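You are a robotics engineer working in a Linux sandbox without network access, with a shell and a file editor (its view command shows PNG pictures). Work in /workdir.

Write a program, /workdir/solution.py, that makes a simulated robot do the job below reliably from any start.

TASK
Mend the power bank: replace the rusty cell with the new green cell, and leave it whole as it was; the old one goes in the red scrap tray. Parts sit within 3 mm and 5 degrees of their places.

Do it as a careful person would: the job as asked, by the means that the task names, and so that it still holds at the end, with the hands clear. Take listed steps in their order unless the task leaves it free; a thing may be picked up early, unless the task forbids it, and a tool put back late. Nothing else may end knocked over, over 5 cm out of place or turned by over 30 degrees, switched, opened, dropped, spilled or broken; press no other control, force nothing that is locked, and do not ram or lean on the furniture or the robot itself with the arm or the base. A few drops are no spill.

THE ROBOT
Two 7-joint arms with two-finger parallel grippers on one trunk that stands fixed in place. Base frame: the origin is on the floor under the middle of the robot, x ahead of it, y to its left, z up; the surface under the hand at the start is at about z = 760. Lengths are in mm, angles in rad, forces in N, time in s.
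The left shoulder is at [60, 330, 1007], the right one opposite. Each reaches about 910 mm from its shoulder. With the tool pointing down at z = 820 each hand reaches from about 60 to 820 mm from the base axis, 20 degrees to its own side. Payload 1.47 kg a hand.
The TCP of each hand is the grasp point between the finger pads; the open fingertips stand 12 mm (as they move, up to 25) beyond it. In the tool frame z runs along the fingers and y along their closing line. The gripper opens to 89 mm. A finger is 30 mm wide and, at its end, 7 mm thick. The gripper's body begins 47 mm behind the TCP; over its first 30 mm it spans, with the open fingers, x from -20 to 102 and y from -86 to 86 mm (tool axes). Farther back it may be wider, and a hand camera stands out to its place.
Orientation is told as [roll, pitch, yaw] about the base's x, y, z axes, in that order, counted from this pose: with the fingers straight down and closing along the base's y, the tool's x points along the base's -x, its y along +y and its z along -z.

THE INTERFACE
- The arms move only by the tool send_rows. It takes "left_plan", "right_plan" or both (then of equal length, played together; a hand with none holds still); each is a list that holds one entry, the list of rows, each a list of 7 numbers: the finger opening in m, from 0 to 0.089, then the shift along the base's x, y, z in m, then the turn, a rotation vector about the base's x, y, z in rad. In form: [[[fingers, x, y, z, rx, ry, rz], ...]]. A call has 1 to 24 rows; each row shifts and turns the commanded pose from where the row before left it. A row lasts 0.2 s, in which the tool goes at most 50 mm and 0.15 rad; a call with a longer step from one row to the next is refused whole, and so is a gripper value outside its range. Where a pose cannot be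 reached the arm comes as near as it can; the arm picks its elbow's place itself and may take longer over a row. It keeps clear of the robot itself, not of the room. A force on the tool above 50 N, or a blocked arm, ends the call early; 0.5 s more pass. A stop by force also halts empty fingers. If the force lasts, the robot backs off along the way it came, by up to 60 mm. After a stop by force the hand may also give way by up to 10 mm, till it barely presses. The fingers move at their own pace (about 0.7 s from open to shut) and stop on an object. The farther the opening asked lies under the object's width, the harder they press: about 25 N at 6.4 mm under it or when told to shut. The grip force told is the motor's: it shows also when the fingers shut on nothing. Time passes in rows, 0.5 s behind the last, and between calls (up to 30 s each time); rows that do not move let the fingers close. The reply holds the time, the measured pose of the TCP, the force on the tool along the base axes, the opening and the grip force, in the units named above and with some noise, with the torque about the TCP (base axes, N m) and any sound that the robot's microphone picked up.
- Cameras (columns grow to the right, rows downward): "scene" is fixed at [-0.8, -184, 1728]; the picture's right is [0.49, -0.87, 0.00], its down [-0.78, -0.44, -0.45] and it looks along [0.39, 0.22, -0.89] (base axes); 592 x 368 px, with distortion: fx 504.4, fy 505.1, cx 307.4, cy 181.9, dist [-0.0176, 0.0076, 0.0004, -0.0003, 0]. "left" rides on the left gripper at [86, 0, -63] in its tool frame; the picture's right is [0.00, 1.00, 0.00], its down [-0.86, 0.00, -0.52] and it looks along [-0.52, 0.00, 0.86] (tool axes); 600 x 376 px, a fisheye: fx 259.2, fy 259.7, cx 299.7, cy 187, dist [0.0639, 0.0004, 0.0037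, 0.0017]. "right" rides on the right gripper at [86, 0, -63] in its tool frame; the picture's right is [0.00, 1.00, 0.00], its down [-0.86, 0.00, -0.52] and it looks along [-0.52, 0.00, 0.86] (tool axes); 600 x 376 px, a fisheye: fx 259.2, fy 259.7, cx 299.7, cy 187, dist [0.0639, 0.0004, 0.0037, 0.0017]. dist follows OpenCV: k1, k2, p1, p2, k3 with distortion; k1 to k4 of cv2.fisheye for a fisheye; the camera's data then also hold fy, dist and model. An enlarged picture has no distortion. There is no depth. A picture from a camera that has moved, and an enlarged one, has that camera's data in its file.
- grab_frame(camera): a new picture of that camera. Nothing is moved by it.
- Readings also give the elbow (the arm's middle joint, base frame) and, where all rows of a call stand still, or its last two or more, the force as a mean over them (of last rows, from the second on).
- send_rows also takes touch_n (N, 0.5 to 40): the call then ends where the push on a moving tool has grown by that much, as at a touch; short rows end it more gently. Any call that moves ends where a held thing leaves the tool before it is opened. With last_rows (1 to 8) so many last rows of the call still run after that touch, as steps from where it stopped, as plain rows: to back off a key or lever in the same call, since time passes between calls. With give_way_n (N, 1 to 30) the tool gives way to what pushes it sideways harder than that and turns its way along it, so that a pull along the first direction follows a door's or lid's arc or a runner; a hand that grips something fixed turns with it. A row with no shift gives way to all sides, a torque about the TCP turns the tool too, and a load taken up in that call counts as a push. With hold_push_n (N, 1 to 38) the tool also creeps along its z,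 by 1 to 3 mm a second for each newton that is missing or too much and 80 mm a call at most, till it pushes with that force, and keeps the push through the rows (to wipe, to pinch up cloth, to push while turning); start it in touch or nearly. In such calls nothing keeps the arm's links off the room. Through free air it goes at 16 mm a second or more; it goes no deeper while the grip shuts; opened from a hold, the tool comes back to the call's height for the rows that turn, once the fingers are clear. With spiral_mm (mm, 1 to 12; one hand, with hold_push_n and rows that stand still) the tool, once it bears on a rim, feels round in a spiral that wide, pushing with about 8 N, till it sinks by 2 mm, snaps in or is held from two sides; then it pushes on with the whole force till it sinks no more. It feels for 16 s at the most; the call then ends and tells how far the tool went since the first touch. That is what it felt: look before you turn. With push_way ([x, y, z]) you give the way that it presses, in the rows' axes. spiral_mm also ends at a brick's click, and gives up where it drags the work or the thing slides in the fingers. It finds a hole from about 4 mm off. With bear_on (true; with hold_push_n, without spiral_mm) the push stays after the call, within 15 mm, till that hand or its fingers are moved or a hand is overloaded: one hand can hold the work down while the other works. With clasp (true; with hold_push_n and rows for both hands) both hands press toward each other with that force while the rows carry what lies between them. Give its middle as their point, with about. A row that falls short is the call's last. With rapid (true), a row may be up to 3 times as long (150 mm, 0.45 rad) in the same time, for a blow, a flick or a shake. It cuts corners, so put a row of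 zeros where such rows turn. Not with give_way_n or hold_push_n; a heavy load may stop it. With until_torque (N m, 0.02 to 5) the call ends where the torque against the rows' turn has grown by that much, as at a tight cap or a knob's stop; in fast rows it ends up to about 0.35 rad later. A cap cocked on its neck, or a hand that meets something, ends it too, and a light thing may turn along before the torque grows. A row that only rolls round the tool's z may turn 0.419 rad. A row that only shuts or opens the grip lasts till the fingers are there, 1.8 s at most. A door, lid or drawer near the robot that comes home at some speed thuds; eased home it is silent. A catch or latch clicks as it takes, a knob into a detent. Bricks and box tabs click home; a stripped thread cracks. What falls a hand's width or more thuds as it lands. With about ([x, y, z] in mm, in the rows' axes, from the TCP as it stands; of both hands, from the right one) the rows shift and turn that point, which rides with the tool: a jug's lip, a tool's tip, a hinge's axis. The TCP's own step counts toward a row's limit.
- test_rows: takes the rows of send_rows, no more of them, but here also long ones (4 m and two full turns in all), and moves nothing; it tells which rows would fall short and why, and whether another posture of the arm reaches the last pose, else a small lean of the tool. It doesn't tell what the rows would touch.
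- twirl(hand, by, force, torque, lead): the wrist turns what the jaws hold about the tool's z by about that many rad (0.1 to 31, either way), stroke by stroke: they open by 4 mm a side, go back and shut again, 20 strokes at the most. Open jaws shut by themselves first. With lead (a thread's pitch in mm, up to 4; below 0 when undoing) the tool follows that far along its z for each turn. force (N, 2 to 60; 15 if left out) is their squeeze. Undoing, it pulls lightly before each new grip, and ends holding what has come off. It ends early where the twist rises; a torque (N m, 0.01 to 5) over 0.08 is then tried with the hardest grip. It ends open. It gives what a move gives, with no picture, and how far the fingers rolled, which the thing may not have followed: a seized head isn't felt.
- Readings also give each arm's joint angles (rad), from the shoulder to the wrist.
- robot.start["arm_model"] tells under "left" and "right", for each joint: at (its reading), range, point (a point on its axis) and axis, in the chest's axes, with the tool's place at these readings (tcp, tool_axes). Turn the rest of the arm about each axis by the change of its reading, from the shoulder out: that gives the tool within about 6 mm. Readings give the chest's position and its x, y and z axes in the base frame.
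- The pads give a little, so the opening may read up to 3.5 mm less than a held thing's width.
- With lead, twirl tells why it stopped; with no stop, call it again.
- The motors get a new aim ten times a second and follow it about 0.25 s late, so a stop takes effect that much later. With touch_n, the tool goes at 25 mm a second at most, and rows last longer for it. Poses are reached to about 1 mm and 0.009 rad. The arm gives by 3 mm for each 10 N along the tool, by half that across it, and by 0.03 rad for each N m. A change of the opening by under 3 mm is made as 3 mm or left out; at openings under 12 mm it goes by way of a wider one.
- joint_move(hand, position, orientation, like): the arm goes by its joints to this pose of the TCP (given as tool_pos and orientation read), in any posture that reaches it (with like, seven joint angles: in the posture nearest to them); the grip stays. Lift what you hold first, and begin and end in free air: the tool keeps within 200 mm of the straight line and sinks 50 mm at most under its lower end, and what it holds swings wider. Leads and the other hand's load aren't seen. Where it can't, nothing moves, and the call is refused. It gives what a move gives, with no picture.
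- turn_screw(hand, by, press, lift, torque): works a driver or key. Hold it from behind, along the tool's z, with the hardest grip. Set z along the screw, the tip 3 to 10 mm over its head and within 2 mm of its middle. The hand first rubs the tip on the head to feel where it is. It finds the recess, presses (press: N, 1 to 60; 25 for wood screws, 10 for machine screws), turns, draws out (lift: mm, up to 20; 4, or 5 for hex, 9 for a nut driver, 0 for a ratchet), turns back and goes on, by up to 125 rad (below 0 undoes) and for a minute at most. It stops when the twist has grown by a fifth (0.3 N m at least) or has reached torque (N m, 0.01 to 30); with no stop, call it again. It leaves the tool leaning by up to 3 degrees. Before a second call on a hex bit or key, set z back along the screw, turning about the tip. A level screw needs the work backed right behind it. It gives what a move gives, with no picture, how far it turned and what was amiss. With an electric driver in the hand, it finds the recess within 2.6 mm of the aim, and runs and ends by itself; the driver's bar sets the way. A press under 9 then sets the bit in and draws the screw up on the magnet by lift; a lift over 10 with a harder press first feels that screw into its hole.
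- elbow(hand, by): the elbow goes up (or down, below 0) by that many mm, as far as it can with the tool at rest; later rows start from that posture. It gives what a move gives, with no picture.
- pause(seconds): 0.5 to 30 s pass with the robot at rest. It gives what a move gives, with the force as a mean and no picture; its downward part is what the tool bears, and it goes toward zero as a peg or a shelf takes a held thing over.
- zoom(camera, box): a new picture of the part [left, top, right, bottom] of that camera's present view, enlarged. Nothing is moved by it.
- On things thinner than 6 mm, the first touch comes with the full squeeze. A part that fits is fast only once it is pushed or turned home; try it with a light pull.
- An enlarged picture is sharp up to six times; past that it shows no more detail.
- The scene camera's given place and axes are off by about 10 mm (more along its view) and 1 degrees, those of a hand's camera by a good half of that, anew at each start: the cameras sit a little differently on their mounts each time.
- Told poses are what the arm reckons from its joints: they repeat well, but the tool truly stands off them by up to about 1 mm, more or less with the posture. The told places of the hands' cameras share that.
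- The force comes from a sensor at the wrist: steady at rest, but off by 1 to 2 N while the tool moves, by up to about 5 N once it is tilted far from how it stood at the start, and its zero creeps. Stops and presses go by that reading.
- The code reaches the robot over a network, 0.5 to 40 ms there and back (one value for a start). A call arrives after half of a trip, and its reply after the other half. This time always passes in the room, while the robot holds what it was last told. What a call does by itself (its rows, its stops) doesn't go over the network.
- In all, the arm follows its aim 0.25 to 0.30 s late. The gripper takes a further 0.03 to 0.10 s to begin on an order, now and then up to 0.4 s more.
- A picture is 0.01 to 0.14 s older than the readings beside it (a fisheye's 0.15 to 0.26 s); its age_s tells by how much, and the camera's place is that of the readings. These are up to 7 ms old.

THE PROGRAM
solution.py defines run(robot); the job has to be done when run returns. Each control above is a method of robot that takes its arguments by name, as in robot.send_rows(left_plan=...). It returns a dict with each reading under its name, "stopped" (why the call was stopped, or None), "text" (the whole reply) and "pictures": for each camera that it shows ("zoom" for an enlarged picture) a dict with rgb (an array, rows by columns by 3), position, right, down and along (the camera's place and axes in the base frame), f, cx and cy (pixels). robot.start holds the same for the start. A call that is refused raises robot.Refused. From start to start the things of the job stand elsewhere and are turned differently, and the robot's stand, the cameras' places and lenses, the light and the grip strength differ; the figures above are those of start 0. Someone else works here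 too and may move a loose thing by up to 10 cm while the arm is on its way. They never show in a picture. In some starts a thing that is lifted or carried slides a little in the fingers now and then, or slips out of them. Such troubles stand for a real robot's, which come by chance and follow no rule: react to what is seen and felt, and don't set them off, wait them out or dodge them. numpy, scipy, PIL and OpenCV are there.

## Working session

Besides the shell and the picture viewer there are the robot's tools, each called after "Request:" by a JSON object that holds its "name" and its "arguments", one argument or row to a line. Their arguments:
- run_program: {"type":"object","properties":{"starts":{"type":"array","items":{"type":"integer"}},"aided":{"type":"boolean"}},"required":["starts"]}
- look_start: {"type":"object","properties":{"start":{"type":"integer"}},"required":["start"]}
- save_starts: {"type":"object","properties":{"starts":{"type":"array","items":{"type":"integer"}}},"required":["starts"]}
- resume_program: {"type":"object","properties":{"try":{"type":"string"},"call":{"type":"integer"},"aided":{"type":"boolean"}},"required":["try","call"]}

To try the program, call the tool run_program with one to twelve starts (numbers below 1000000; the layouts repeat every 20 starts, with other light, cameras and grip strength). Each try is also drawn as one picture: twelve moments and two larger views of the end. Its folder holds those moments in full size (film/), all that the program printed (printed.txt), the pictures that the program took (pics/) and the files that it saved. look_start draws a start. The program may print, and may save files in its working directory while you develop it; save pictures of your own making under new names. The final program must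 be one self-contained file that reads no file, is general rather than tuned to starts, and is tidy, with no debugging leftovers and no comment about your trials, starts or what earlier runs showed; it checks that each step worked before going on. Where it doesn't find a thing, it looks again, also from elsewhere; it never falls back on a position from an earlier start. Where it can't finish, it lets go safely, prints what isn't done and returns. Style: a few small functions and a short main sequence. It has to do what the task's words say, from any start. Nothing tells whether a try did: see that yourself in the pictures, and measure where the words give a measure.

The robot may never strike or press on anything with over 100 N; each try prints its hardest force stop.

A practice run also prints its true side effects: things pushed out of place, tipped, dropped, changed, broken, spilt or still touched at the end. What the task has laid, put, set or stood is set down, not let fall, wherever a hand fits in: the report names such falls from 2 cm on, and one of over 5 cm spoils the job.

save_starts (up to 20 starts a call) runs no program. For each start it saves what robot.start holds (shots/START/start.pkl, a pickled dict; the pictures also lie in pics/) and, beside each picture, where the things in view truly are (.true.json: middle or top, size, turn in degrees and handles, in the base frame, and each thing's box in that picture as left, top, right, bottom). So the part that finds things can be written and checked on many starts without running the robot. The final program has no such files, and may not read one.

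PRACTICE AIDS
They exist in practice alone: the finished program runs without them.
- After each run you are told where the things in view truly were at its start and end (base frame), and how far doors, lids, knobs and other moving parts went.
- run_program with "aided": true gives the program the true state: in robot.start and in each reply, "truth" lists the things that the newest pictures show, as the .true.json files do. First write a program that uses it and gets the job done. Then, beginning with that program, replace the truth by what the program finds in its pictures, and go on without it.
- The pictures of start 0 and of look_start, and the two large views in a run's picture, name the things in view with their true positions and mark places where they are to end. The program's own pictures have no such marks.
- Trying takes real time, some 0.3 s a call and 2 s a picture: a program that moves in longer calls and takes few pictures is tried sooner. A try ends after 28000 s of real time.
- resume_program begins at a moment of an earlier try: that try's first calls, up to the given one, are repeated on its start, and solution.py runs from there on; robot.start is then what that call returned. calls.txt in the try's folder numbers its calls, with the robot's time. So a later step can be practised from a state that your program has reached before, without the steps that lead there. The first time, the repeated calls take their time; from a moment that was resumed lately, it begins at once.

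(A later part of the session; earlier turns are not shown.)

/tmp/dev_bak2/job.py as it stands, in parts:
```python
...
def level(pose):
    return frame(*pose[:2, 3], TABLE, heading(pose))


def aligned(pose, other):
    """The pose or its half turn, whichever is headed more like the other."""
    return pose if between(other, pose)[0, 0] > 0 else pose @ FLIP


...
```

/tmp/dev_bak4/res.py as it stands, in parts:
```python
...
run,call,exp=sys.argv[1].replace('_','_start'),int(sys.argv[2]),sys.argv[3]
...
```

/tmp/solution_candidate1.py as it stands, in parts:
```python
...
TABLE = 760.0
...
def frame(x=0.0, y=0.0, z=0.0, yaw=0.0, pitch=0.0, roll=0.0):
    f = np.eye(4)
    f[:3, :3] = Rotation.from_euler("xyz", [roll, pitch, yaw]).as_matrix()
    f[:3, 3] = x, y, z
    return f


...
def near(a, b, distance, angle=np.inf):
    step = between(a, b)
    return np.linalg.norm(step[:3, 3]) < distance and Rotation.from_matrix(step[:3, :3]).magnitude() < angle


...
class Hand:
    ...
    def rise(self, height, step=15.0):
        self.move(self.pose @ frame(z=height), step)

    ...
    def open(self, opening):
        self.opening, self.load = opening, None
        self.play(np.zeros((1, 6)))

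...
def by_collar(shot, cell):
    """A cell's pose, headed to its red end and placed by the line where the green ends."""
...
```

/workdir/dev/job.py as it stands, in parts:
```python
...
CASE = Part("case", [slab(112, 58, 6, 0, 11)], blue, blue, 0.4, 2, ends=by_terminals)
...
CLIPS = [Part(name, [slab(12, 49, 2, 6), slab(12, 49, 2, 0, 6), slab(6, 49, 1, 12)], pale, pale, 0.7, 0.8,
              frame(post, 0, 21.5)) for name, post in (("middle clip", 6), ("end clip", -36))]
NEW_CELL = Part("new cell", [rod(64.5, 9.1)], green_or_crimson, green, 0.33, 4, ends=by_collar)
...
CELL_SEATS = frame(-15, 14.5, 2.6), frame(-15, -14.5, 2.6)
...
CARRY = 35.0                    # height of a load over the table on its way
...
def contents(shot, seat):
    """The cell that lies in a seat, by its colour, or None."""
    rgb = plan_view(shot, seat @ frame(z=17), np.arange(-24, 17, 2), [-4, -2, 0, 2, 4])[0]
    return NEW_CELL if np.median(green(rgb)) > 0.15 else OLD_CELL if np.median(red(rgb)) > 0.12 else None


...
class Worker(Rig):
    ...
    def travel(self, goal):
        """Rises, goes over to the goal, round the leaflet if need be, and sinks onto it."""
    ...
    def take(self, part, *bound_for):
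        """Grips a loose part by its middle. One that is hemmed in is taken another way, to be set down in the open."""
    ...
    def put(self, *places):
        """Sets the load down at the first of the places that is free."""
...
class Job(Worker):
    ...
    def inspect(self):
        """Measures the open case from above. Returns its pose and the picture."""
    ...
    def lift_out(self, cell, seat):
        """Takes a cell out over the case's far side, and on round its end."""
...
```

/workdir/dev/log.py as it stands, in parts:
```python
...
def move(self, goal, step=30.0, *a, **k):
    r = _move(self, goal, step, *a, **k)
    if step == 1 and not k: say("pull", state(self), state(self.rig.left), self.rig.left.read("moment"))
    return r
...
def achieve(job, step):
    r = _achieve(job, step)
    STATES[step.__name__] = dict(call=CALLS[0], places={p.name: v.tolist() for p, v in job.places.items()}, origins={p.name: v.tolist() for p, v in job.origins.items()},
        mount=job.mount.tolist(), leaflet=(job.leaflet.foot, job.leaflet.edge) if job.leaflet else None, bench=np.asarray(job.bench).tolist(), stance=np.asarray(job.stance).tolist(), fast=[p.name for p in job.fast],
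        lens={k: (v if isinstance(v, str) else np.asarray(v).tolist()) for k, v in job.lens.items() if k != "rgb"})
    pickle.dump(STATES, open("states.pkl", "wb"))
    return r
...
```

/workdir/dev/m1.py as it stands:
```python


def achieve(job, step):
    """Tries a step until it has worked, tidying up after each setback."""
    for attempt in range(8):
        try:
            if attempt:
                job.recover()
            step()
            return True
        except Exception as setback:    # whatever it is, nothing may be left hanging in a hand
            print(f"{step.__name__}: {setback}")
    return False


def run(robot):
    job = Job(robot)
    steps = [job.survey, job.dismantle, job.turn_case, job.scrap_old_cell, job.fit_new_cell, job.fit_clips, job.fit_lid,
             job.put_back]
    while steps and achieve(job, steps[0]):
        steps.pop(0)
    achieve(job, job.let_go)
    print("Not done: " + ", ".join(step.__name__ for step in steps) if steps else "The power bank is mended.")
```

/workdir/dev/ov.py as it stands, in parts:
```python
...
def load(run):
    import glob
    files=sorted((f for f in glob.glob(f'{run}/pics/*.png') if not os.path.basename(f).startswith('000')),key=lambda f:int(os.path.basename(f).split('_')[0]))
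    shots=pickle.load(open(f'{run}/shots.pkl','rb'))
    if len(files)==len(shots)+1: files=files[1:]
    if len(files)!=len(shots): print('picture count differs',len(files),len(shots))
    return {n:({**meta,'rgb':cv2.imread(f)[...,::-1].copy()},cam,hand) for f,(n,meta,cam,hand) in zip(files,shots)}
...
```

```bash
cd /workdir; diff /tmp/dev_bak9/job.py dev/job.py; diff /tmp/dev_bak9/m1.py dev/m1.py; diff /tmp/dev_bak9/base.py dev/base.py; diff /tmp/dev_bak9/vis.py dev/vis.py; cat dev/chaos.py dev/mkchaos.sh dev/rep.py dev/story.py dev/slips.py; cat dev/log.py
```

```text
57a58
> POSTS = 27.0                    # how far a cell is lifted from its seat to clear the posts
440c441,442
<         self.stance = None      # how the case stood when it was taken apart
---
>         self.stance = None      # how the bank would stand if it were whole: the case's pose or its half turn
>         self.way = None         # which of the two, once the case's terminals have been seen
582c584,599
<         return level(self.places[CASE]), shot
---
>         case = level(self.places[CASE])
>         if self.way is None:
>             self.way = between(case, aligned(case, self.stance))
>         self.stance = case @ self.way
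>         return case, shot
> 
>     def turn_case(self):
>         """Has the rusty cell's side face away from the table's edge, since a cell that falls there rolls outward."""
>         for _ in range(3):
>             case, shot = self.inspect()
>             goal = self.bench @ FLIP if contents(shot, case @ CELL_SEATS[0]) is OLD_CELL else self.bench
>             if near(case, goal, 40, 0.3):
>                 return
>             self.take(CASE, goal)
>             self.put(goal)
>         raise Setback("the case is not turned yet")
595a613
>         """Takes a cell out over the case's far side, and on round its end."""
599c617,620
<         self.right.rise(24, 6)
---
>         self.right.rise(POSTS, 6)
>         lifted = self.right.pose
>         for x, y in ((40, 0), (40, 100), (-20, 130)):
>             self.right.move(frame(x, y) @ lifted, 20)
640c661
<         """Fetches a part and carries it round the case and in over its end, where a fall would do the least harm."""
---
>         """Fetches a part and carries it round the case, and in from where a fall would do the least harm."""
654a676,677
>         if part is NEW_CELL:
>             return self.right.swing(frame(z=POSTS) @ seat @ self.right.hold)
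18c18,19
<     steps = [job.survey, job.dismantle, job.scrap_old_cell, job.fit_new_cell, job.fit_clips, job.fit_lid, job.put_back]
---
>     steps = [job.survey, job.dismantle, job.turn_case, job.scrap_old_cell, job.fit_new_cell, job.fit_clips, job.fit_lid,
>              job.put_back]


# Practice only: lets go of carried things at random, to exercise the recovery.
class Chaos:
    def __init__(s, robot):
        s.r, s.start, s.Refused = robot, robot.start, robot.Refused
        s.rng = np.random.default_rng(int(robot.start["pictures"]["right"]["rgb"].sum()) + SEED); s.n = 0
    def __getattr__(s, n): return getattr(s.r, n)
    def send_rows(s, **k):
        job = JOB[0]; h = job.right; rows = np.array(k.get("right_plan", [[[0] * 7]])[0])
        if h.load and s.n < DROPS and len(k) == 1 and "right_plan" in k and np.abs(rows[:, 1:4]).sum() > 0.02 and np.abs(rows[:, 1:4]).max() > 0.002 and not job.left.load:
            i = int(s.rng.integers(len(rows))) + 1
            end = frame(*rows[:i, 1:4].sum(0) * 1000) @ h.pose @ np.linalg.inv(h.hold)
            close = CASE in job.places and h.load is not CASE and near(level(end), level(job.places[CASE]), 85)
            if end[2, 3] > TABLE + 20 and s.rng.random() < (NEAR if close else FAR):
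                s.n += 1
                s.r.send_rows(right_plan=[rows[:i].tolist()]); CALLS[0] += 1
                say("CHAOS drops", h.load.name, brief(end))
                s.r.send_rows(right_plan=[[[(h.width + 4) / 1000, 0, 0, 0, 0, 0, 0]] * 3]); CALLS[0] += 1
                return s.r.send_rows(right_plan=[[[h.opening / 1000, 0, 0, 0, 0, 0, 0]]])
        return s.r.send_rows(**k)
_run2 = run
def run(robot): _run2(Chaos(robot))
#!/bin/bash
cd /workdir; echo -e "\nSEED, DROPS, NEAR, FAR = $1, $2, $3, $4" > /tmp/cfg.py
cat dev/base.py dev/vis.py dev/job.py dev/m1.py dev/log.py /tmp/cfg.py dev/chaos.py > solution.py; python -c "import solution"; rm -f log.txt
import sys,glob,re
pat=sys.argv[2] if len(sys.argv)>2 else r"RAISED|left the tool|Error"
for run in sorted(glob.glob(f'runs/{sys.argv[1]}_*'),key=lambda r:int(r.split('start')[1])):
    print('==',run[5:]); last=None
    for l in open(run+'/log.txt'):
        if re.search(pat,l):
            n=l.split()[0]
            if 'RAISED' in l and n==last: continue
            if 'RAISED' in l: last=n
            print(l.strip().replace('; the commanded pose is now the measured one','').replace(' p-0.0','').replace(' p0.0','')[:170])
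"""story.py RUN FROM TO part : short account of one part"""
import sys,re
run,a,b,key=sys.argv[1].replace('_','_start'),int(sys.argv[2]),int(sys.argv[3]),sys.argv[4]
name={'green':'new cell','rusty':'rusty cell'}.get(key,key); last=None; prev=None
for l in open(f'runs/{run}/log.txt'):
    m=re.match(r'#(\d+) (.*)',l)
    if not m or not a<=int(m[1])<=b: continue
    t=m[2]
    if t.startswith('truth'):
        s='; '.join(x for x in t[6:].split('; ') if x.startswith((key,'case')))
        if s!=last: print('#'+m[1],'T',s); last=s
    elif re.match('CHAOS|grip|feel|press |find|lower|check_hold|turn_over|inhand',t) or ('RAISED' in t and prev!=m[1]) or (t.startswith('measure') and name in t[:22] and ('None' not in t or len(sys.argv)>5)) or 'heard' in t or 'force on' in t:
        if 'RAISED' in t:
            if prev==m[1]: continue
            prev=m[1]
        print('#'+m[1],re.sub(r' p-?0\.[0-4]| F\[.*| r\(.*','',t)[:150])
import re,glob,sys,numpy as np
for f in sorted(glob.glob('runs/0[2-9]*/log.txt')):
    L=open(f).read().split('\n'); lastgrip=None; T={}
    try: T={int(l.split()[0]):float(l.split()[1]) for l in open(f.replace('log.txt','calls.txt')) if l[0].isdigit()}
    except Exception: pass
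    for i,l in enumerate(L):
        m=re.match(r'#(\d+) grip \[([a-z ]+) .*r\(([-\d.]+) ([-\d.]+) ([-\d.]+)',l)
        if m: lastgrip=m
        m=re.match(r'#(\d+) reply ([\d.]+) .*left the tool.*\[([-\d.]+), ([-\d.]+), ([-\d.]+)\]',l)
        if m and lastgrip:
            name=lastgrip[2]; key={'new cell':'green','rusty cell':'rusty','power bank':'lid'}.get(name,name.split()[-1])
            p=np.array(list(map(float,m.groups()[2:]))); g=np.array(list(map(float,lastgrip.groups()[2:])))
            seen=None
            for l2 in L[i:i+60]:
                if ' truth ' in l2:
                    c=[(np.array(list(map(int,t[:3]))),t[3]) for t in re.findall(key+r' \[(-?\d+) (-?\d+) (\d+)\] (-?\d+/\w+)',l2)]
                    if key=='green': c=[t for t in c if t[0][2]!=772]
                    if c: seen=min(c,key=lambda t:np.linalg.norm(t[0]-p)); break
            if len(sys.argv)<2 or sys.argv[1] in name:
                print(f[5:-8],name,'dt %.1f'%(float(m[2])-T.get(int(lastgrip[1]),np.nan)),'moved',(p-g).round().astype(int),'fell to',None if seen is None else ((seen[0]-[*p[:2],760]).round().astype(int),seen[1]))


import pickle, traceback
np.set_printoptions(precision=1, suppress=True, linewidth=200)
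SHOTS, JOB = [], []
_init = Job.__init__
def init(self, robot): _init(self, robot); JOB.append(self)
Job.__init__ = init
def brief(v):
    if isinstance(v, np.ndarray) and v.shape == (4, 4):
        return f"({v[0,3]:.1f} {v[1,3]:.1f} {v[2,3]:.1f} y{np.degrees(heading(v)):.1f} p{np.degrees(np.arcsin(np.clip(-v[2,0],-1,1))):.1f})"
    if isinstance(v, Part): return v.name
    if isinstance(v, Shot): return ""
    if isinstance(v, (float, np.floating)): return f"{v:.1f}"
    if isinstance(v, (list, tuple)): return "[" + " ".join(brief(x) for x in v) + "]"
    return "" if callable(v) or isinstance(v, np.ndarray) else str(v)[:90]
LOG = open("log.txt", "w")
CALLS = [0]
def say(*a): print(f"#{CALLS[0]}", *a, file=LOG, flush=True)
def traced(cls, name, after=lambda s: ""):
    f = getattr(cls, name)
    def g(self, *a, **k):
        try:
            r = f(self, *a, **k)
        except Exception as e:
            say(name, brief(a), "RAISED", str(e)[:150]); raise
        say(name, brief(a), "->", brief(r), after(self))
        return r
    g.__name__ = name
    setattr(cls, name, g)
def state(h): return f"{h.side[0]}{brief(h.pose)} F{h.read('force')} op{h.read('opening')}/{h.read('grip_force')}"
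class Spy:
    def __init__(s, robot): s.r = robot; s.start = robot.start; s.Refused = robot.Refused
    def __getattr__(s, n):
        def f(**k):
            r = getattr(s.r, n)(**k); CALLS[0] += 1
            if r.get("truth") and r.get("pictures"):
                say("truth", "; ".join(f"{t['name'].replace('power bank ','').replace(' cell','').replace('cell ','')} {t['centre']} {t['yaw']:.0f}/{t.get('tilt')}".replace(".0", "").replace(",", "") for t in r["truth"]
                    if "centre" in t and any(w in t["name"] for w in ("bank", "green", "rusty", "clip"))))
            if r.get("truth") and JOB and JOB[0].right.load and r.get("pictures"):
                h = JOB[0].right; key = {"power bank": "lid", "new cell": "green", "case": "case"}.get(h.load.name, h.load.name.replace("middle ", "").replace("end ", ""))
                ts = [t for t in r["truth"] if key in t["name"] and "centre" in t]
                if ts:
                    t = min(ts, key=lambda t: np.linalg.norm(t["centre"] - h.pose[:3, 3]))
                    say("inhand", h.load.name, carry(np.linalg.inv(h.pose), t["centre"]), "yaw", round((t["yaw"] - np.degrees(heading(h.pose)) + 90) % 180 - 90), "tilt", t.get("tilt"), "hold", brief(h.hold))
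            extra = [l for l in r["text"].split("\n") if l and not l.startswith(("left_", "right_", "chest", "time", "left joints allow", "right joints allow", "picture")) and "as much as was asked" not in l]
            if extra and n not in ("zoom", "grab_frame"): say("reply", r["time"], str(extra)[:200], r["right_tool_pos"])
            return r
        return f
for n in ("find", "take", "lower", "fetch_old_cell", "recover", "clamp", "draw_off", "snap_on", "bring",
          "dismantle", "scrap_old_cell", "fit_new_cell", "fit_clips", "put_back"): traced(Job, n)
traced(Job, "check_hold", lambda s: brief(s.right.hold))
traced(Job, "seize", lambda s: brief(s.right.hold) + f" clear {s.clearance(s.right.pose):.0f}")
traced(Job, "calibrate", lambda s: brief(s.places[BANK]))
_move = Hand.move
def move(self, goal, step=30.0, *a, **k):
    r = _move(self, goal, step, *a, **k)
    if step == 1 and not k: say("pull", state(self), state(self.rig.left), self.rig.left.read("moment"))
    return r
Hand.move = move
STATES = {}
_achieve = achieve
def achieve(job, step):
    r = _achieve(job, step)
    STATES[step.__name__] = dict(call=CALLS[0], places={p.name: v.tolist() for p, v in job.places.items()}, origins={p.name: v.tolist() for p, v in job.origins.items()},
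        mount=job.mount.tolist(), leaflet=(job.leaflet.foot, job.leaflet.edge) if job.leaflet else None, bench=np.asarray(job.bench).tolist(), stance=np.asarray(job.stance).tolist(), fast=[p.name for p in job.fast],
        lens={k: (v if isinstance(v, str) else np.asarray(v).tolist()) for k, v in job.lens.items() if k != "rgb"})
    pickle.dump(STATES, open("states.pkl", "wb"))
    return r
traced(Job, "pick_off")
traced(Job, "offer"); traced(Job, "turn_over")
traced(Job, "press_home", lambda s: s.heard)
traced(Job, "survey", lambda s: brief([s.leaflet.foot, s.leaflet.edge, s.bench]))
traced(Job, "travel", lambda s: f"clear {s.clearance(s.right.pose):.0f} j7 {s.right.read('joint angles')[6]} elbow {s.right.read('elbow')[2]}")
for n in ("feel", "press", "grip"): traced(Hand, n, state)
_measure, _fit, SCORES = measure, fit, []
def fit(*a):
    r = _fit(*a); SCORES.append(r[0]); return r
def measure(shot, part, pose, free=FLAT, loose=False, in_view=1.0):
    SCORES.clear(); r = _measure(shot, part, pose, free, loose, in_view)
    say("measure", brief((part, pose)), len(free), "->", brief(r), " ".join(f"{s:.2f}" for s in SCORES)); return r
_contents = contents
def contents(shot, seat):
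    rgb = plan_view(shot, seat @ frame(z=17), np.arange(-24, 17, 2), [-4, -2, 0, 2, 4])[0]
    r = _contents(shot, seat); say("contents", brief(r), f"{np.median(green(rgb)):.2f} {np.median(red(rgb)):.2f}"); return r
_view = Job.view
def view(self, points=None):
    r = _view(self, points); SHOTS.append((CALLS[0], {k: v for k, v in r[0].items() if k != "rgb"}, r[1], self.right.pose)); return r
Job.view = view
_run = run
def run(robot):
    try:
        _run(Spy(robot))
    except Exception:
        say(traceback.format_exc()); print(traceback.format_exc()[-200:])
    pickle.dump(SHOTS, open("shots.pkl", "wb"))
traced(Job, "sits_well")
traced(Job, "touch"); traced(Job, "flip_lid")
traced(Job, "turn_case")
```

```bash
cd /workdir; python dev/rep.py 064 | head -150
```

```text
== 064_start20
#150 reply 233.3 ['stopped in row 2 (right hand): the held thing left the tool'] [323.8, -291.2, 817.8]
#150 travel [(323.0 -292.5 795.5 y-90.0)] RAISED the case slipped out of the fingers
#265 reply 383.3 ['stopped in row 23 (right hand): the held thing left the tool'] [412.7, -363.3, 818.5]
#265 travel [(412.2 -363.7 818.8 y-89.6)] RAISED the middle clip slipped out of the fingers
#294 travel [(321.2 -285.6 818.8 y90.5)] RAISED the middle clip slipped out of the fingers
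#312 take [middle clip] RAISED the middle clip was hemmed in
#373 check_hold [] RAISED the middle clip was not top up
#401 travel [(320.7 -220.7 818.3 y90.5)] RAISED the middle clip slipped out of the fingers
#425 grip [middle clip (339.7 -224.1 773.6 y104.3)] RAISED the middle clip is not between the fingers
#436 grip [middle clip (339.8 -224.0 773.7 y104.3)] RAISED the middle clip is not between the fingers
#447 grip [middle clip (340.0 -224.0 773.6 y104.6)] RAISED the middle clip is not between the fingers
#458 grip [middle clip (339.9 -223.8 771.7 y104.1)] RAISED the middle clip is not between the fingers
#475 take [middle clip (321.6 -286.1 781.5 y90.6)] RAISED the middle clip was hemmed in
#501 bring [middle clip (324.4 -282.6 781.5 y90.7)] RAISED the case has been moved
#537 travel [(334.3 -216.8 818.8 y89.5)] RAISED the middle clip slipped out of the fingers
== 064_start23
#175 fetch_old_cell [] RAISED the rusty cell slipped out of the fingers
#199 reply 297.0 ['stopped in row 5 (right hand): the held thing left the tool'] [293.5, -282.1, 823.7]
#199 travel [(327.4 68.1 824.2 y-89.0)] RAISED the rusty cell slipped out of the fingers
#232 take [rusty cell] RAISED the rusty cell was hemmed in
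#236 travel [(414.6 -361.8 801.3 y90.4 p-0.3)] RAISED the rusty cell slipped out of the fingers
#353 travel [(319.7 -355.6 818.5 y-89.9)] RAISED the middle clip slipped out of the fingers
#372 take [middle clip] RAISED the middle clip was hemmed in
#376 feel [(413.9 -561.3 774.0 y-89.3 p0.3)] RAISED the middle clip slipped out of the fingers
#403 bring [middle clip (371.7 -417.4 781.5 y56.8)] RAISED the case has been moved
#490 check_hold [] RAISED the middle clip was not top up
#553 take [end clip (346.7 -459.4 781.5 y56.5)] RAISED the end clip was hemmed in
#580 bring [end clip (346.8 -459.8 781.5 y56.5)] RAISED the case has been moved
#582 reply 772.3 ['stopped in row 2 (right hand): the held thing left the tool'] [414.2, -560.2, 796.0]
#582 travel [(415.0 -560.4 795.8 y90.0)] RAISED the end clip slipped out of the fingers
== 064_start24
#171 fetch_old_cell [] RAISED the rusty cell slipped out of the fingers
#306 offer [(473.4 -219.8 760.0 y90.5)] RAISED the middle clip does not find its seat
== 064_start31
#211 fetch_old_cell [] RAISED the rusty cell slipped out of the fingers
#229 take [rusty cell] RAISED the rusty cell was hemmed in
#384 travel [(480.9 -185.7 819.3 y-89.5)] RAISED the end clip slipped out of the fingers
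#472 check_hold [] RAISED the end clip was not top up
#499 travel [(391.8 -294.9 818.3 y-89.7)] RAISED the end clip slipped out of the fingers
#527 take [end clip] RAISED the end clip was hemmed in
#539 feel [(487.3 -458.8 773.9 y89.5 p0.6)] RAISED the end clip slipped out of the fingers
== 064_start34
#175 fetch_old_cell [] RAISED the rusty cell slipped out of the fingers
#204 travel [(370.3 295.7 831.1 y-101.0 p14.2)] RAISED the rusty cell slipped out of the fingers
#234 take [rusty cell] RAISED the rusty cell was hemmed in
#266 travel [(370.4 295.4 831.1 y-100.8 p14.1)] RAISED the rusty cell slipped out of the fingers
#306 find [rusty cell] RAISED the rusty cell is nowhere to be seen
#338 find [rusty cell] RAISED the rusty cell is nowhere to be seen
#370 find [rusty cell] RAISED the rusty cell is nowhere to be seen
#402 find [rusty cell] RAISED the rusty cell is nowhere to be seen
== 064_start37
#216 fetch_old_cell [] RAISED the rusty cell slipped out of the fingers
#235 take [rusty cell] RAISED the rusty cell was hemmed in
#341 grip [middle clip (434.5 -562.3 760.0 y90.2)] RAISED the middle clip is not between the fingers
#417 travel [(339.1 -398.8 818.4 y-90.0)] RAISED the end clip slipped out of the fingers
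#472 travel [(339.3 -398.4 818.3 y89.9)] RAISED the end clip slipped out of the fingers
#494 grip [end clip (340.8 -332.2 788.1 y-88.1)] RAISED the end clip is not between the fingers
#505 grip [end clip (341.3 -332.5 788.2 y-88.1)] RAISED the end clip is not between the fingers
#516 grip [end clip (341.4 -332.3 788.3 y-88.2)] RAISED the end clip is not between the fingers
#527 grip [end clip (342.7 -331.5 767.6 y-88.3)] RAISED the end clip is not between the fingers
#545 grip [end clip (347.8 -333.0 767.6 y-89.6)] RAISED the end clip is not between the fingers
#555 take [end clip] RAISED the end clip was hemmed in
#600 grip [end clip (437.5 -562.4 788.2 y-90.4)] RAISED the end clip is not between the fingers
#611 grip [end clip (438.0 -562.5 788.4 y-90.4)] RAISED the end clip is not between the fingers
#622 grip [end clip (438.9 -562.0 788.0 y-90.4)] RAISED the end clip is not between the fingers
#633 grip [end clip (440.2 -563.3 761.5 y-90.4)] RAISED the end clip is not between the fingers
#644 grip [end clip (441.2 -562.9 760.6 y-90.3)] RAISED the end clip is not between the fingers
#655 grip [end clip (442.1 -562.7 761.5 y-90.2)] RAISED the end clip is not between the fingers
#667 grip [end clip (443.4 -563.3 788.3 y-90.1)] RAISED the end clip is not between the fingers
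#678 grip [end clip (444.7 -563.2 787.8 y-89.9)] RAISED the end clip is not between the fingers
#689 grip [end clip (445.1 -563.5 788.5 y-89.8)] RAISED the end clip is not between the fingers
#700 grip [end clip (445.9 -563.5 761.2 y-89.8)] RAISED the end clip is not between the fingers
#710 grip [end clip (447.2 -563.3 762.1 y-89.6)] RAISED the end clip is not between the fingers
#720 grip [end clip (448.5 -562.7 762.0 y-89.9)] RAISED the end clip is not between the fingers
#732 grip [end clip (450.2 -563.0 788.6 y-89.6)] RAISED the end clip is not between the fingers
#743 grip [end clip (451.7 -562.9 788.3 y-89.4)] RAISED the end clip is not between the fingers
#754 grip [end clip (452.7 -562.7 788.1 y-89.2)] RAISED the end clip is not between the fingers
#764 grip [end clip (453.7 -563.1 761.6 y-89.0)] RAISED the end clip is not between the fingers
#774 grip [end clip (455.2 -563.4 761.1 y-89.2)] RAISED the end clip is not between the fingers
#784 grip [end clip (456.4 -563.4 760.5 y-89.4)] RAISED the end clip is not between the fingers
#796 grip [end clip (458.1 -563.4 788.8 y-89.1)] RAISED the end clip is not between the fingers
#807 grip [end clip (460.0 -563.4 788.2 y-88.9)] RAISED the end clip is not between the fingers
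#818 grip [end clip (460.2 -563.7 788.4 y-88.7)] RAISED the end clip is not between the fingers
#829 grip [end clip (461.1 -563.4 768.6 y-88.7)] RAISED the end clip is not between the fingers
#840 grip [end clip (464.6 -564.5 761.2 y-88.7)] RAISED the end clip is not between the fingers
#850 take [end clip] RAISED the end clip was hemmed in
```

```bash
cd /workdir; python dev/slips.py | tail -70; ls runs | sed 's/_start.*//' | sort | uniq -c | tail -32
```

```text
036_start40 new cell dt 1.4 moved [ 0  0 40] fell to (array([ 2, -5,  9]), '1/48')
036_start43 new cell dt 3.6 moved [  74 -148   40] fell to (array([-9, 37,  9]), '-111/27')
036_start43 middle clip dt 7.4 moved [-94 195  41] fell to (array([46,  0, 12]), '-93/22')
037_start45 rusty cell dt 1.3 moved [ 1  0 22] fell to (array([-1, -1, 12]), '-89/9')
037_start45 middle clip dt 4.0 moved [ -3 195  41] fell to (array([0, 0, 3]), '-90/0')
037_start45 end clip dt 7.1 moved [-1 58 39] fell to (array([ 0, 39,  3]), '-90/0')
037_start45 middle clip dt 1.9 moved [ 57 -65  -2] fell to (array([-50,  56,  53]), '-87/41')
037_start45 middle clip dt 2.2 moved [87  7 12] fell to None
037_start47 middle clip dt 4.0 moved [ -1 195  40] fell to (array([0, 2, 3]), '-87/0')
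038_start45 new cell dt 2.6 moved [ 30 -71  41] fell to (array([-14,  32,   9]), '-117/5')
038_start47 new cell dt 1.8 moved [-3 -6 42] fell to (array([ 20, -11,   9]), '-117/105')
039_start50 power bank dt 1.3 moved [ 0  0 39] fell to (array([-1,  0, 20]), '-90/0')
039_start52 new cell dt 6.4 moved [ -69 -124   40] fell to (array([419,  18,   9]), '-87/123')
039_start53 new cell dt 1.4 moved [ 0  0 40] fell to (array([  2, -53,   9]), '-172/80')
040_start14 power bank dt 2.6 moved [-17 -78  41] fell to (array([ 4, 40, 20]), '-47/0')
040_start4 power bank dt 1.7 moved [ -3 -10  40] fell to (array([ 1, 11, 20]), '-108/0')
040_start4 power bank dt 3.0 moved [ 33 124  40] fell to (array([ -8, -28,  20]), '-104/0')
041_start3 power bank dt 1.7 moved [-1  0 39] fell to (array([ 2,  0, 20]), '-41/0')
041_start3 new cell dt 7.0 moved [ 149 -284   17] fell to (array([-11,  -4,   9]), '-180/45')
041_start3 new cell dt 3.9 moved [-12  38  40] fell to (array([ 2, -8,  9]), '-103/53')
043_start18 end clip dt 232.5 moved [-31  50  35] fell to None
044_start18 middle clip dt 291.9 moved [-64 179  66] fell to (array([13,  0, 24]), '162/180')
045_start18 middle clip dt 278.1 moved [-82 203  34] fell to (array([ 19, -54,  13]), '-96/26')
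051_start63 new cell dt 5.3 moved [ 122 -245   35] fell to (array([-6, 29,  9]), '-88/53')
051_start64 new cell dt 1.4 moved [ 0  0 35] fell to (array([1, 0, 9]), '-148/11')
051_start64 lid dt 8.9 moved [ 95 279  35] fell to (array([  8, -44,  10]), '-80/0')
051_start68 end clip dt 8.3 moved [-80 194  36] fell to (array([36,  0,  3]), '-87/0')
051_start69 middle clip dt 8.1 moved [  0 271  35] fell to (array([ -1, -21,   3]), '-92/0')
051_start71 new cell dt 9.1 moved [ 132 -105   35] fell to (array([ -1, -31,   9]), '-90/16')
051_start71 lid dt 6.8 moved [92 44 35] fell to (array([21, -8, 10]), '-81/0')
052_start75 new cell dt 1.2 moved [ 0  0 35] fell to (array([ 1, -3,  9]), '-90/59')
052_start75 end clip dt 1.3 moved [ 0  0 35] fell to (array([  3, -10,   6]), '94/90')
052_start75 end clip dt 4.1 moved [ -1 157  35] fell to (array([  3, -12,   6]), '100/90')
052_start76 new cell dt 7.7 moved [  84 -161   36] fell to (array([-3, 34,  9]), '-89/53')
052_start78 rusty cell dt 8.0 moved [  9 451  28] fell to (array([ 6,  6, 24]), '-108/34')
052_start78 end clip dt 8.4 moved [-64 193  35] fell to (array([36,  1,  3]), '-92/0')
052_start79 new cell dt 2.0 moved [-6  0 35] fell to (array([1, 1, 9]), '-11/132')
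053_start18 middle clip dt 273.1 moved [ 0 11 11] fell to (array([  0, 239,   3]), '-90/0')
053_start18 middle clip dt 248.0 moved [ -2 240  36] fell to (array([2, 0, 3]), '-90/0')
053_start18 middle clip dt 230.0 moved [ -4 225  35] fell to (array([ 2, 41,  3]), '-90/0')
053_start18 end clip dt 221.9 moved [  -1 -241   12] fell to (array([-1, 12,  3]), '-82/0')
053_start18 end clip dt 227.6 moved [ -3 401  35] fell to (array([-1,  5,  6]), '74/90')
055_start84 case dt 2.8 moved [0 0 0] fell to (array([-2, 50, 13]), '-76/0')
056_start84 case dt 1.2 moved [ 0  0 36] fell to (array([ 0, 30, 13]), '-89/0')
056_start84 new cell dt 4.8 moved [-136 -101   36] fell to (array([ 1, 34,  9]), '-88/24')
056_start84 end clip dt 12.4 moved [   0 -220   36] fell to (array([ 0, 43,  3]), '57/180')
056_start84 end clip dt 3.8 moved [ -3 238  35] fell to (array([  0, -38,   3]), '-90/0')
057_start86 power bank dt 26.9 moved [-114 -230   68] fell to (array([ 87, -13,  10]), '-111/180')
057_start86 rusty cell dt 3.5 moved [ 2 80 28] fell to (array([ -4, -68,  20]), '-94/18')
057_start86 lid dt 11.9 moved [ -3 248  35] fell to (array([55, -2, 10]), '-91/180')
057_start89 lid dt 4.2 moved [95 97 35] fell to (array([ 21, -56,  10]), '-80/0')
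059_start94 power bank dt 1.2 moved [ 0  0 36] fell to (array([ 1, -1, 20]), '-89/0')
059_start94 power bank dt 1.3 moved [ 0  0 35] fell to (array([ 0, -1, 20]), '-89/0')
059_start95 power bank dt 3.3 moved [  -7 -160   38] fell to (array([ 1, 58, 20]), '-82/0')
059_start96 middle clip dt 4.2 moved [  1 186  36] fell to (array([  3, -34,   3]), '-90/0')
059_start96 middle clip dt 3.0 moved [-3 41 36] fell to (array([-1,  1,  3]), '-74/0')
059_start97 rusty cell dt 5.4 moved [  0 244  27] fell to (array([  2, -41,   9]), '-84/2')
059_start99 lid dt 1.6 moved [ 0  0 36] fell to (array([ 9, -3, 10]), '-80/0')
059_start99 power bank dt 1.2 moved [ 0  0 36] fell to (array([-1,  0, 20]), '-90/0')
062_start18 case dt 1.2 moved [ 0  0 35] fell to (array([-2, -1, 13]), '-90/0')
062_start18 lid dt 8.7 moved [ 90 162  35] fell to (array([-21,   5,  10]), '100/0')
062_start9 middle clip dt 8.1 moved [  95 -174    7] fell to (array([1, 1, 3]), '-82/0')
062_start9 rusty cell dt 2.6 moved [ 0  0 28] fell to (array([-1,  0, 12]), '90/11')
063_start9 new cell dt 319.7 moved [40  0 29] fell to (array([43, -2,  9]), '88/51')
063_start9 new cell dt 311.1 moved [-92 -10  35] fell to (array([13, -1,  9]), '90/25')
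063_start9 new cell dt 311.2 moved [38 -9 38] fell to (array([-15,  11,   9]), '34/27')
064_start20 case dt 1.5 moved [ 0  0 34] fell to (array([-1, -3, 13]), '-90/0')
064_start20 middle clip dt 6.6 moved [ -5 129  35] fell to (array([-1, -2,  3]), '90/0')
064_start23 rusty cell dt 2.8 moved [-82  27  34] fell to (array([34, -4, 16]), '85/18')
064_start23 end clip dt 9.7 moved [ 0  2 12] fell to None
     10 033
      1 034
      1 035
      8 036
      6 037
      3 038
     12 039
      8 040
      2 041
      1 042
      1 043
      1 044
      1 045
      1 046
      1 047
      1 048
      1 049
      1 050
     10 051
      8 052
      1 053
      8 054
      6 055
      6 056
      6 057
      1 058
     10 059
      4 060
     10 061
      2 062
      1 063
      6 064
```

```bash
cd /workdir; cat runs/061_start109/printed.txt | head -30; ls runs/061_start109 runs/061_start109/film; ls runs/061_start109/pics | wc -l
```

```text
fit_new_cell: the new cell slipped out of the fingers
fit_new_cell: the new cell is nowhere to be seen
fit_new_cell: the new cell is nowhere to be seen
fit_new_cell: the new cell is nowhere to be seen
fit_new_cell: the new cell is nowhere to be seen
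fit_new_cell: the new cell is nowhere to be seen
fit_new_cell: the new cell is nowhere to be seen
fit_new_cell: the new cell is nowhere to be seen
Not done: fit_new_cell, fit_clips, fit_lid, put_back
runs/061_start109:
calls.txt
film
film.png
pics
printed.txt
solution.py

runs/061_start109/film:
00_0s.png
01_39s.png
02_68s.png
03_110s.png
04_157s.png
05_196s.png
06_279s.png
07_359s.png
08_508s.png
09_703s.png
10_783s.png
11_872s.png
248
```

View /workdir/runs/061_start109/film.png

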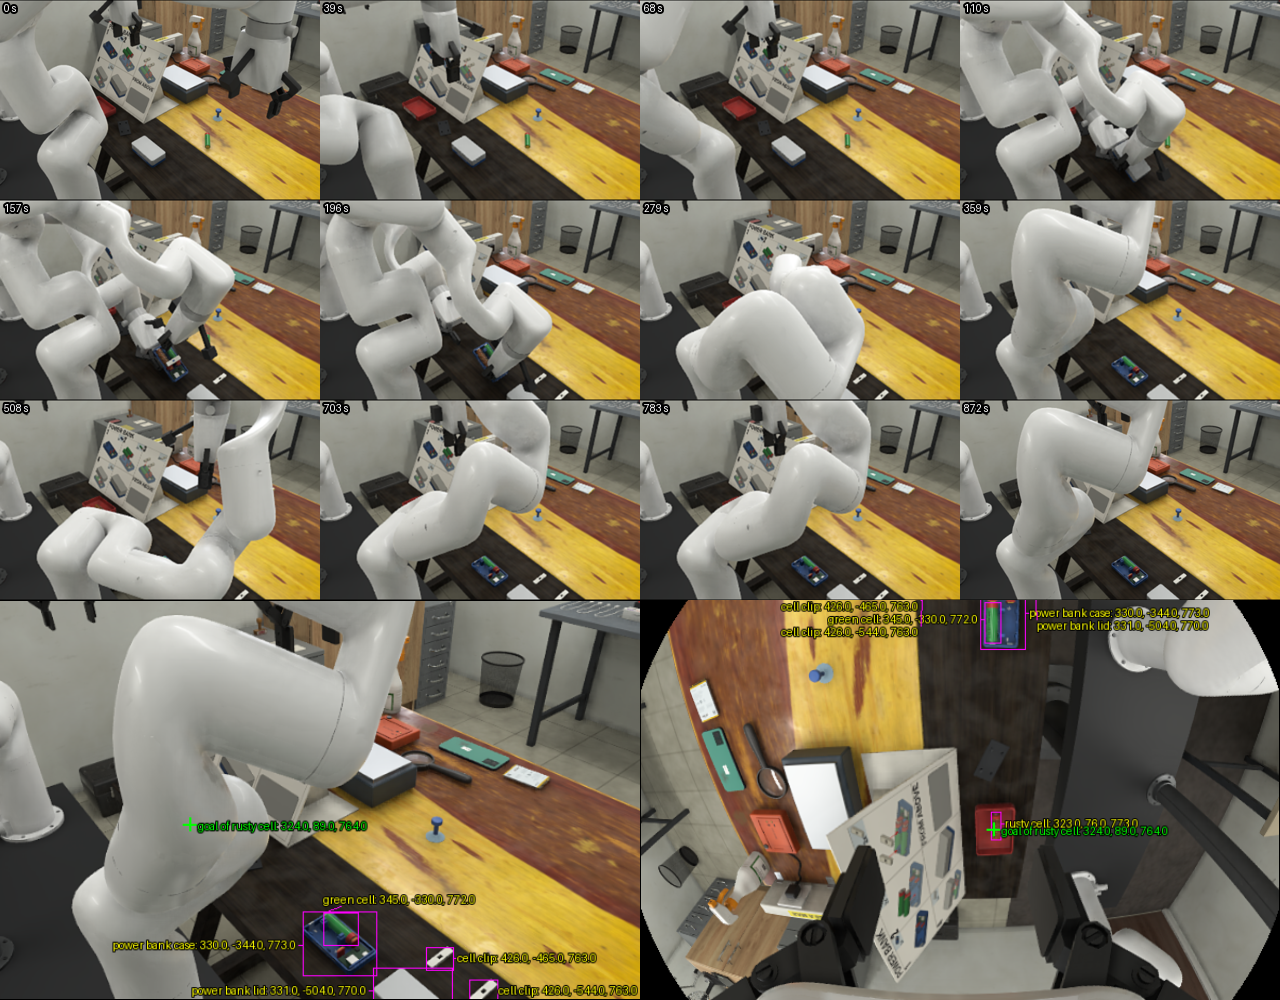

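```bash
cd /workdir; ls shots | head -30; python - <<'E'
import json,glob
f=sorted(glob.glob('shots/0/**/*.true.json',recursive=True))
print(f)
for t in json.load(open(f[-1])) if f else []:
    print(str(t)[:220])
E
grep -h "survey" runs/059_*/log.txt runs/060_*/log.txt runs/051_*/log.txt | cut -c1-100
```

```text
0
1
10
11
12
13
14
15
16
17
18
19
2
3
4
5
6
7
8
9
['shots/0/pics/000_left.true.json', 'shots/0/pics/000_right.true.json', 'shots/0/pics/000_scene.true.json']
time_s
things
#57 survey [] -> None [502.5 36.5 (432.5 -203.5 760.0 y90.0 p-0.0)]
#41 survey [] -> None [460.5 -20.5 (390.5 -260.5 760.0 y90.0 p-0.0)]
#41 survey [] -> None [498.0 -64.0 (428.0 -304.0 760.0 y90.0 p-0.0)]
#43 survey [] -> None [450.0 -16.0 (380.0 -256.0 760.0 y90.0 p-0.0)]
#41 survey [] -> None [459.0 80.0 (389.0 -160.0 760.0 y90.0 p-0.0)]
#42 survey [] -> None [408.0 -71.5 (338.0 -311.5 760.0 y90.0 p-0.0)]
#42 survey [] -> None [459.0 -106.0 (389.0 -346.0 760.0 y90.0 p-0.0)]
#42 survey [] -> None [408.0 -119.5 (338.0 -362.0 760.0 y90.0 p-0.0)]
#41 survey [] -> None [561.0 29.0 (491.0 -211.0 760.0 y90.0 p-0.0)]
#41 survey [] -> None [546.0 83.0 (476.0 -157.0 760.0 y90.0 p-0.0)]
#41 survey [] -> None [543.0 81.5 (473.0 -158.5 760.0 y90.0 p-0.0)]
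#41 survey [] -> None [550.5 20.0 (480.5 -220.0 760.0 y90.0 p-0.0)]
#41 survey [] -> None [460.5 80.0 (390.5 -160.0 760.0 y90.0 p-0.0)]
#41 survey [] -> None [562.5 29.0 (492.5 -211.0 760.0 y90.0 p-0.0)]
#41 survey [] -> None [510.0 -20.5 (440.0 -386.1 760.0 y90.0 p-0.0)]
#42 survey [] -> None [390.0 -121.0 (320.0 -361.0 760.0 y90.0 p-0.0)]
#42 survey [] -> None [550.5 20.0 (480.5 -220.0 760.0 y90.0 p-0.0)]
#42 survey [] -> None [456.0 -73.0 (386.0 -378.0 760.0 y90.0 p-0.0)]
#42 survey [] -> None [448.5 -34.0 (378.5 -274.0 760.0 y90.0 p-0.0)]
#41 survey [] -> None [489.0 -61.0 (419.0 -348.5 760.0 y90.0 p-0.0)]
#42 survey [] -> None [550.5 -103.0 (480.5 -343.0 760.0 y90.0 p-0.0)]
#42 survey [] -> None [400.5 -103.0 (330.5 -343.0 760.0 y90.0 p-0.0)]
#41 survey [] -> None [504.0 38.0 (434.0 -202.0 760.0 y90.0 p-0.0)]
#41 survey [] -> None [463.5 -20.5 (393.5 -260.5 760.0 y90.0 p-0.0)]
```

```bash
cd /workdir; cat dev/e_roll.py dev/res.py dev/edit.py; ls runs/060_*; cat runs/063_start9/printed.txt | head -20; python - <<'E'
import pickle,glob
for f in sorted(glob.glob('runs/060_*/states.pkl')):
    s=pickle.load(open(f,'rb')); print(f,{k:v['call'] for k,v in s.items()})
E
```

```text
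def experiment(job):
    def fetch():
        case, shot = job.inspect()
        seat = case @ CELL_SEATS[1]
        if contents(shot, seat) is NEW_CELL and near(by_collar(shot, seat), seat, 3.5, 1):
            job.lift_out(NEW_CELL, seat); job.park()
        job.take(NEW_CELL, seat)
        job.seat = seat
    for aside in OFFSETS:
        if not achieve(job, fetch): return
        seat = job.seat
        try:
            for a in (90, aside):
                job.travel(frame(a, 0, TABLE + CARRY - seat[2, 3]) @ seat @ job.right.hold)
        except Setback:
            continue
        job.right.open(24); job.call("pause", seconds=4)
        job.places[NEW_CELL] = level(job.places[NEW_CELL])
        job.right.rise(150)
        seen = [t["centre"] for cam in ("scene", "right") for t in job.call("grab_frame", camera=cam)["truth"] if "green" in t["name"]]
        print("aside", aside, {tuple(np.round(np.array(c) - seat[:3, 3]).astype(int).tolist()) for c in seen})
OFFSETS = (6, 10, 24, 20, 16, 13)
"""usage: res.py RUN STEP expfile : builds solution.py that restores the job's state after that step and runs experiment(job)"""
import sys,pickle
run,step,exp=sys.argv[1].replace('_','_start'),sys.argv[2],sys.argv[3]
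S=pickle.load(open(f'runs/{run}/states.pkl','rb'))[step]; S['leaflet']=[float(v) for v in S['leaflet']]
src=''.join(open(f'dev/{f}.py').read() for f in ('base','vis','job','m1'))
src+=f'''
def run(robot):
    S = {S}
    robot.start = {{**robot.start, "pictures": {{"right": S["lens"]}}}}
    job = Job(robot); P = {{p.name: p for p in (BANK, CASE, LID, *CLIPS, NEW_CELL, OLD_CELL, TRAY)}}
    job.right.opening = float(job.right.read("opening")); job.left.opening = float(job.left.read("opening"))
    job.mount, job.bench, job.stance = [np.array(S[k]) for k in ("mount", "bench", "stance")]
    job.leaflet = Leaflet.__new__(Leaflet); job.leaflet.foot, job.leaflet.edge = S["leaflet"]
    job.places, job.origins = [{{P[n]: np.array(v) for n, v in S[k].items()}} for k in ("places", "origins")]
    job.way = None; job.fast = [P[n] for n in S["fast"]]
    experiment(job)
'''+open(exp).read()+open('dev/log.py').read()
open('solution.py','w').write(src); print('call',S['call'])
def sub(path, *pairs):
    s=open(path).read()
    for a,b in pairs:
        assert s.count(a)==1,(s.count(a),a)
        s=s.replace(a,b)
    open(path,'w').write(s)
def span(path,a,b,new):
    s=open(path).read(); i=s.index(a); j=s.index(b,i) if b else len(s)
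    open(path,'w').write(s[:i]+new+s[j:])
J,B,V='dev/job.py','dev/base.py','dev/vis.py'
runs/060_start79:
calls.txt
film
film.png
log.txt
pics
printed.txt
shots.pkl
solution.py
states.pkl

runs/060_start84:
calls.txt
film
film.png
log.txt
pics
printed.txt
shots.pkl
solution.py
states.pkl

runs/060_start94:
calls.txt
film
film.png
log.txt
pics
printed.txt
shots.pkl
solution.py
states.pkl

runs/060_start98:
calls.txt
film
film.png
log.txt
pics
printed.txt
shots.pkl
solution.py
states.pkl
aside 6 {(-28, 0, 9), (1, -1, 9)}
fetch: the new cell slipped out of the fingers
aside 10 {(-30, -1, 9), (-1, 0, 9)}
aside 24 {(-29, -2, 9), (112, 10, 6)}
fetch: the new cell was hemmed in
fetch: the new cell slipped out of the fingers
aside 16 {(335, 7, 6), (-28, 0, 9)}
aside 13 {(-27, 0, 9), (439, 20, 6)}
runs/060_start79/states.pkl {'survey': 41, 'dismantle': 127, 'scrap_old_cell': 153, 'fit_new_cell': 219, 'fit_clips': 296, 'fit_lid': 337, 'put_back': 357, 'let_go': 359}
runs/060_start84/states.pkl {'survey': 41, 'dismantle': 127, 'scrap_old_cell': 150, 'fit_new_cell': 198, 'fit_clips': 286, 'fit_lid': 321, 'put_back': 341, 'let_go': 343}
runs/060_start94/states.pkl {'survey': 41, 'dismantle': 131, 'scrap_old_cell': 158, 'fit_new_cell': 209, 'fit_clips': 288, 'fit_lid': 325, 'put_back': 346, 'let_go': 348}
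runs/060_start98/states.pkl {'survey': 41, 'dismantle': 126, 'scrap_old_cell': 156, 'fit_new_cell': 209, 'fit_clips': 300, 'fit_lid': 337, 'put_back': 356, 'let_go': 358}
```

```bash
cd /workdir; grep -n -i -B6 -A2 "left the tool" runs/061_start109/calls.txt | cut -c1-220 | head -30; head -5 runs/061_start109/calls.txt; sed -n 190,225p runs/061_start109/calls.txt | cut -c1-160;  python - <<'E'
import pickle,glob
for f in sorted(glob.glob('runs/062_*/states.pkl')):
    s=pickle.load(open(f,'rb')); print(f,{k:v['call'] for k,v in s.items()})
E
```

```text
1 1.2 s send_rows
2 4.9 s send_rows
3 5.7 s send_rows
4 11.0 s send_rows
5 15.4 s send_rows
190 288.7 s send_rows
191 291.6 s send_rows
192 292.6 s send_rows
193 292.6 s zoom
194 293.7 s send_rows
195 293.7 s grab_frame
196 296.1 s send_rows
197 296.1 s zoom
198 303.4 s send_rows
199 304.4 s send_rows
200 304.4 s grab_frame
201 306.8 s send_rows
202 306.8 s zoom
203 315.3 s send_rows
204 320.4 s send_rows
205 321.4 s send_rows
206 321.4 s grab_frame
207 326.7 s send_rows
208 326.7 s zoom
209 335.7 s send_rows
210 336.6 s send_rows
211 336.7 s grab_frame
212 338.6 s send_rows
213 338.6 s zoom
214 342.1 s send_rows
215 343.0 s send_rows
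216 343.0 s grab_frame
217 346.7 s send_rows
218 346.8 s zoom
219 358.6 s send_rows
220 361.1 s send_rows
221 362.1 s send_rows
222 362.1 s grab_frame
223 364.3 s send_rows
224 364.3 s zoom
225 366.0 s send_rows
runs/062_start18/states.pkl {'survey': 41, 'dismantle': 128, 'turn_case': 172, 'scrap_old_cell': 208, 'fit_new_cell': 256, 'fit_clips': 350, 'fit_lid': 450, 'put_back': 472, 'let_go': 474}
runs/062_start9/states.pkl {'survey': 42, 'dismantle': 156, 'turn_case': 181, 'scrap_old_cell': 232, 'fit_new_cell': 275, 'fit_clips': 447, 'fit_lid': 487, 'put_back': 509, 'let_go': 511}
```

```bash
cd /workdir; cat > dev/e_end.py <<'E'
def experiment(job):
    def arrange():
        for c,x in zip(CLIPS,(-290,-350)):
            job.take(c); job.put(aligned(job.bench @ frame(x, 0), job.places[c]))
        job.take(CASE); job.put(aligned(job.bench @ frame(-90, -120), job.places[CASE]))
    def fetch():
        case, shot = job.inspect()
        seat = case @ CELL_SEATS[1]
        if contents(shot, seat) is NEW_CELL and near(by_collar(shot, seat), seat, 3.5, 1):
            job.lift_out(NEW_CELL, seat); job.put(aligned(job.bench @ frame(-260, -180), job.places[NEW_CELL]))
        job.take(NEW_CELL, seat)
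        job.seat = seat
    achieve(job, arrange)
    for off, h in OFFSETS:
        if not achieve(job, fetch): return
        seat = job.seat
        try:
            for a in (120, off):
                job.travel(frame(0, 0, TABLE + CARRY - seat[2, 3]) @ seat @ frame(-a) @ job.right.hold)
            job.right.move(frame(0, 0, TABLE + h - seat[2, 3]) @ seat @ frame(-a) @ job.right.hold)
        except Setback:
            continue
        job.right.open(24); job.call("pause", seconds=4)
        job.places[NEW_CELL] = level(job.places[NEW_CELL])
        job.right.rise(150)
        seen = [(t["centre"], t["yaw"]) for cam in ("scene", "right") for t in job.call("grab_frame", camera=cam)["truth"] if "green" in t["name"]]
        print("off", off, h, {(*np.round(np.array(c) - seat[:3, 3]).astype(int).tolist(), round(y)) for c, y in seen}, flush=True)
OFFSETS = [(o, 35) for o in (80, 72, 65, 58, 50, 42, 34, 26, 18, 10)]
E
python dev/res.py 062_9 scrap_old_cell dev/e_end.py; grep -n "CELL_SEATS\b" dev/job.py | head -3; grep -n "contents" runs/062_start9/log.txt | head
```

```text
call 232
43:CELL_SEATS = frame(-15, 14.5, 2.6), frame(-15, -14.5, 2.6)
197:            others = [case @ seat for seat in CELL_SEATS if part is NEW_CELL]
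594:            goal = self.bench @ FLIP if contents(shot, case @ CELL_SEATS[0]) is OLD_CELL else self.bench
146:#160 contents new cell 0.80 -0.72
160:#181 contents new cell 0.70 -0.62
165:#184 contents new cell 0.67 -0.58
166:#184 contents rusty cell -0.47 0.35
178:#200 contents new cell 0.70 -0.61
179:#200 contents rusty cell -0.46 0.35
205:#236 contents new cell 0.69 -0.59
206:#236 contents None -0.49 -0.58
230:#265 contents new cell 0.70 -0.62
231:#265 contents new cell 0.69 -0.61
```

Request:
{"name": "resume_program", "arguments": {
  "try": "062_start9",
  "call": 232,
  "aided": true
}}

```text
start 9: the program ran to its end; ended at 969 s after 510 calls; force stops 0; side effects: none; picture: runs/065_start9/film.png
truly, at the start (base frame, mm): power bank case middle [327.0, -242.0, 773.0], turned -88.0 degrees; green cell middle [518.0, -328.0, 769.0], turned 44.0 degrees; power bank lid middle [327.0, -242.0, 780.0], turned -88.0 degrees; red scrap tray top [324.0, 89.0, 764.0], turned -87.0 degrees; leaflet middle [495.0, 111.0, 893.0], turned -88.0 degrees; cell rest middle [339.0, -74.0, 766.0], turned -114.0 degrees; red scrap tray middle [324.0, 89.0, 772.0], turned -87.0 degrees; suction cup middle [650.0, -260.0, 781.0], turned 90.0 degrees; warming plate middle [685.0, 0.0, 794.0], turned 90.0 degrees
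truly, at the end (base frame, mm): power bank case middle [437.0, -438.0, 773.0], turned 78.0 degrees; green cell middle [450.0, -463.0, 780.0], turned 83.0 degrees; green cell middle [420.0, -449.0, 772.0], turned 78.0 degrees; cell clip middle [333.0, -691.0, 763.0], turned -90.0 degrees; cell clip middle [333.0, -632.0, 763.0], turned -89.0 degrees; power bank lid middle [332.0, -500.0, 770.0], turned -89.0 degrees; suction cup middle [650.0, -260.0, 781.0], turned 90.0 degrees
truly, parts that move: screwdriver swivel cap turns from 0 (shut) to 360 (open) degrees: -0 at the start, -0 to -0 on the way, -0 at the end; sprung arm of the tweezers turns from 4 (shut) to 0 (open) degrees: 4.2 at the start, 4.2 to 4.2 on the way, 4.2 at the end
off 80 35 {(1, -80, 6, 90), (-28, 1, 9, 90)}
fetch: the new cell was hemmed in
off 65 35 {(-28, 1, 9, 90), (218, -145, 6, 65)}
off 58 35 {(-28, 1, 9, 90), (-2, -59, 15, 82)}
fetch: the new cell was hemmed in
off 50 35 {(-28, 0, 9, 90), (1, -51, 17, 91)}
fetch: the new cell was hemmed in
off 42 35 {(1, -46, 19, 90), (-28, 0, 9, 90)}
fetch: the new cell was hemmed in
fetch: the new cell was hemmed in
off 26 35 {(-29, 0, 9, 89), (2, -13, 17, 92)}
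fetch: the new cell was hemmed in
off 18 35 {(-28, 7, 9, 78), (-1, -4, 16, 79)}
off 10 35 {(-28, 7, 9, 78), (2, -7, 17, 83)}
```

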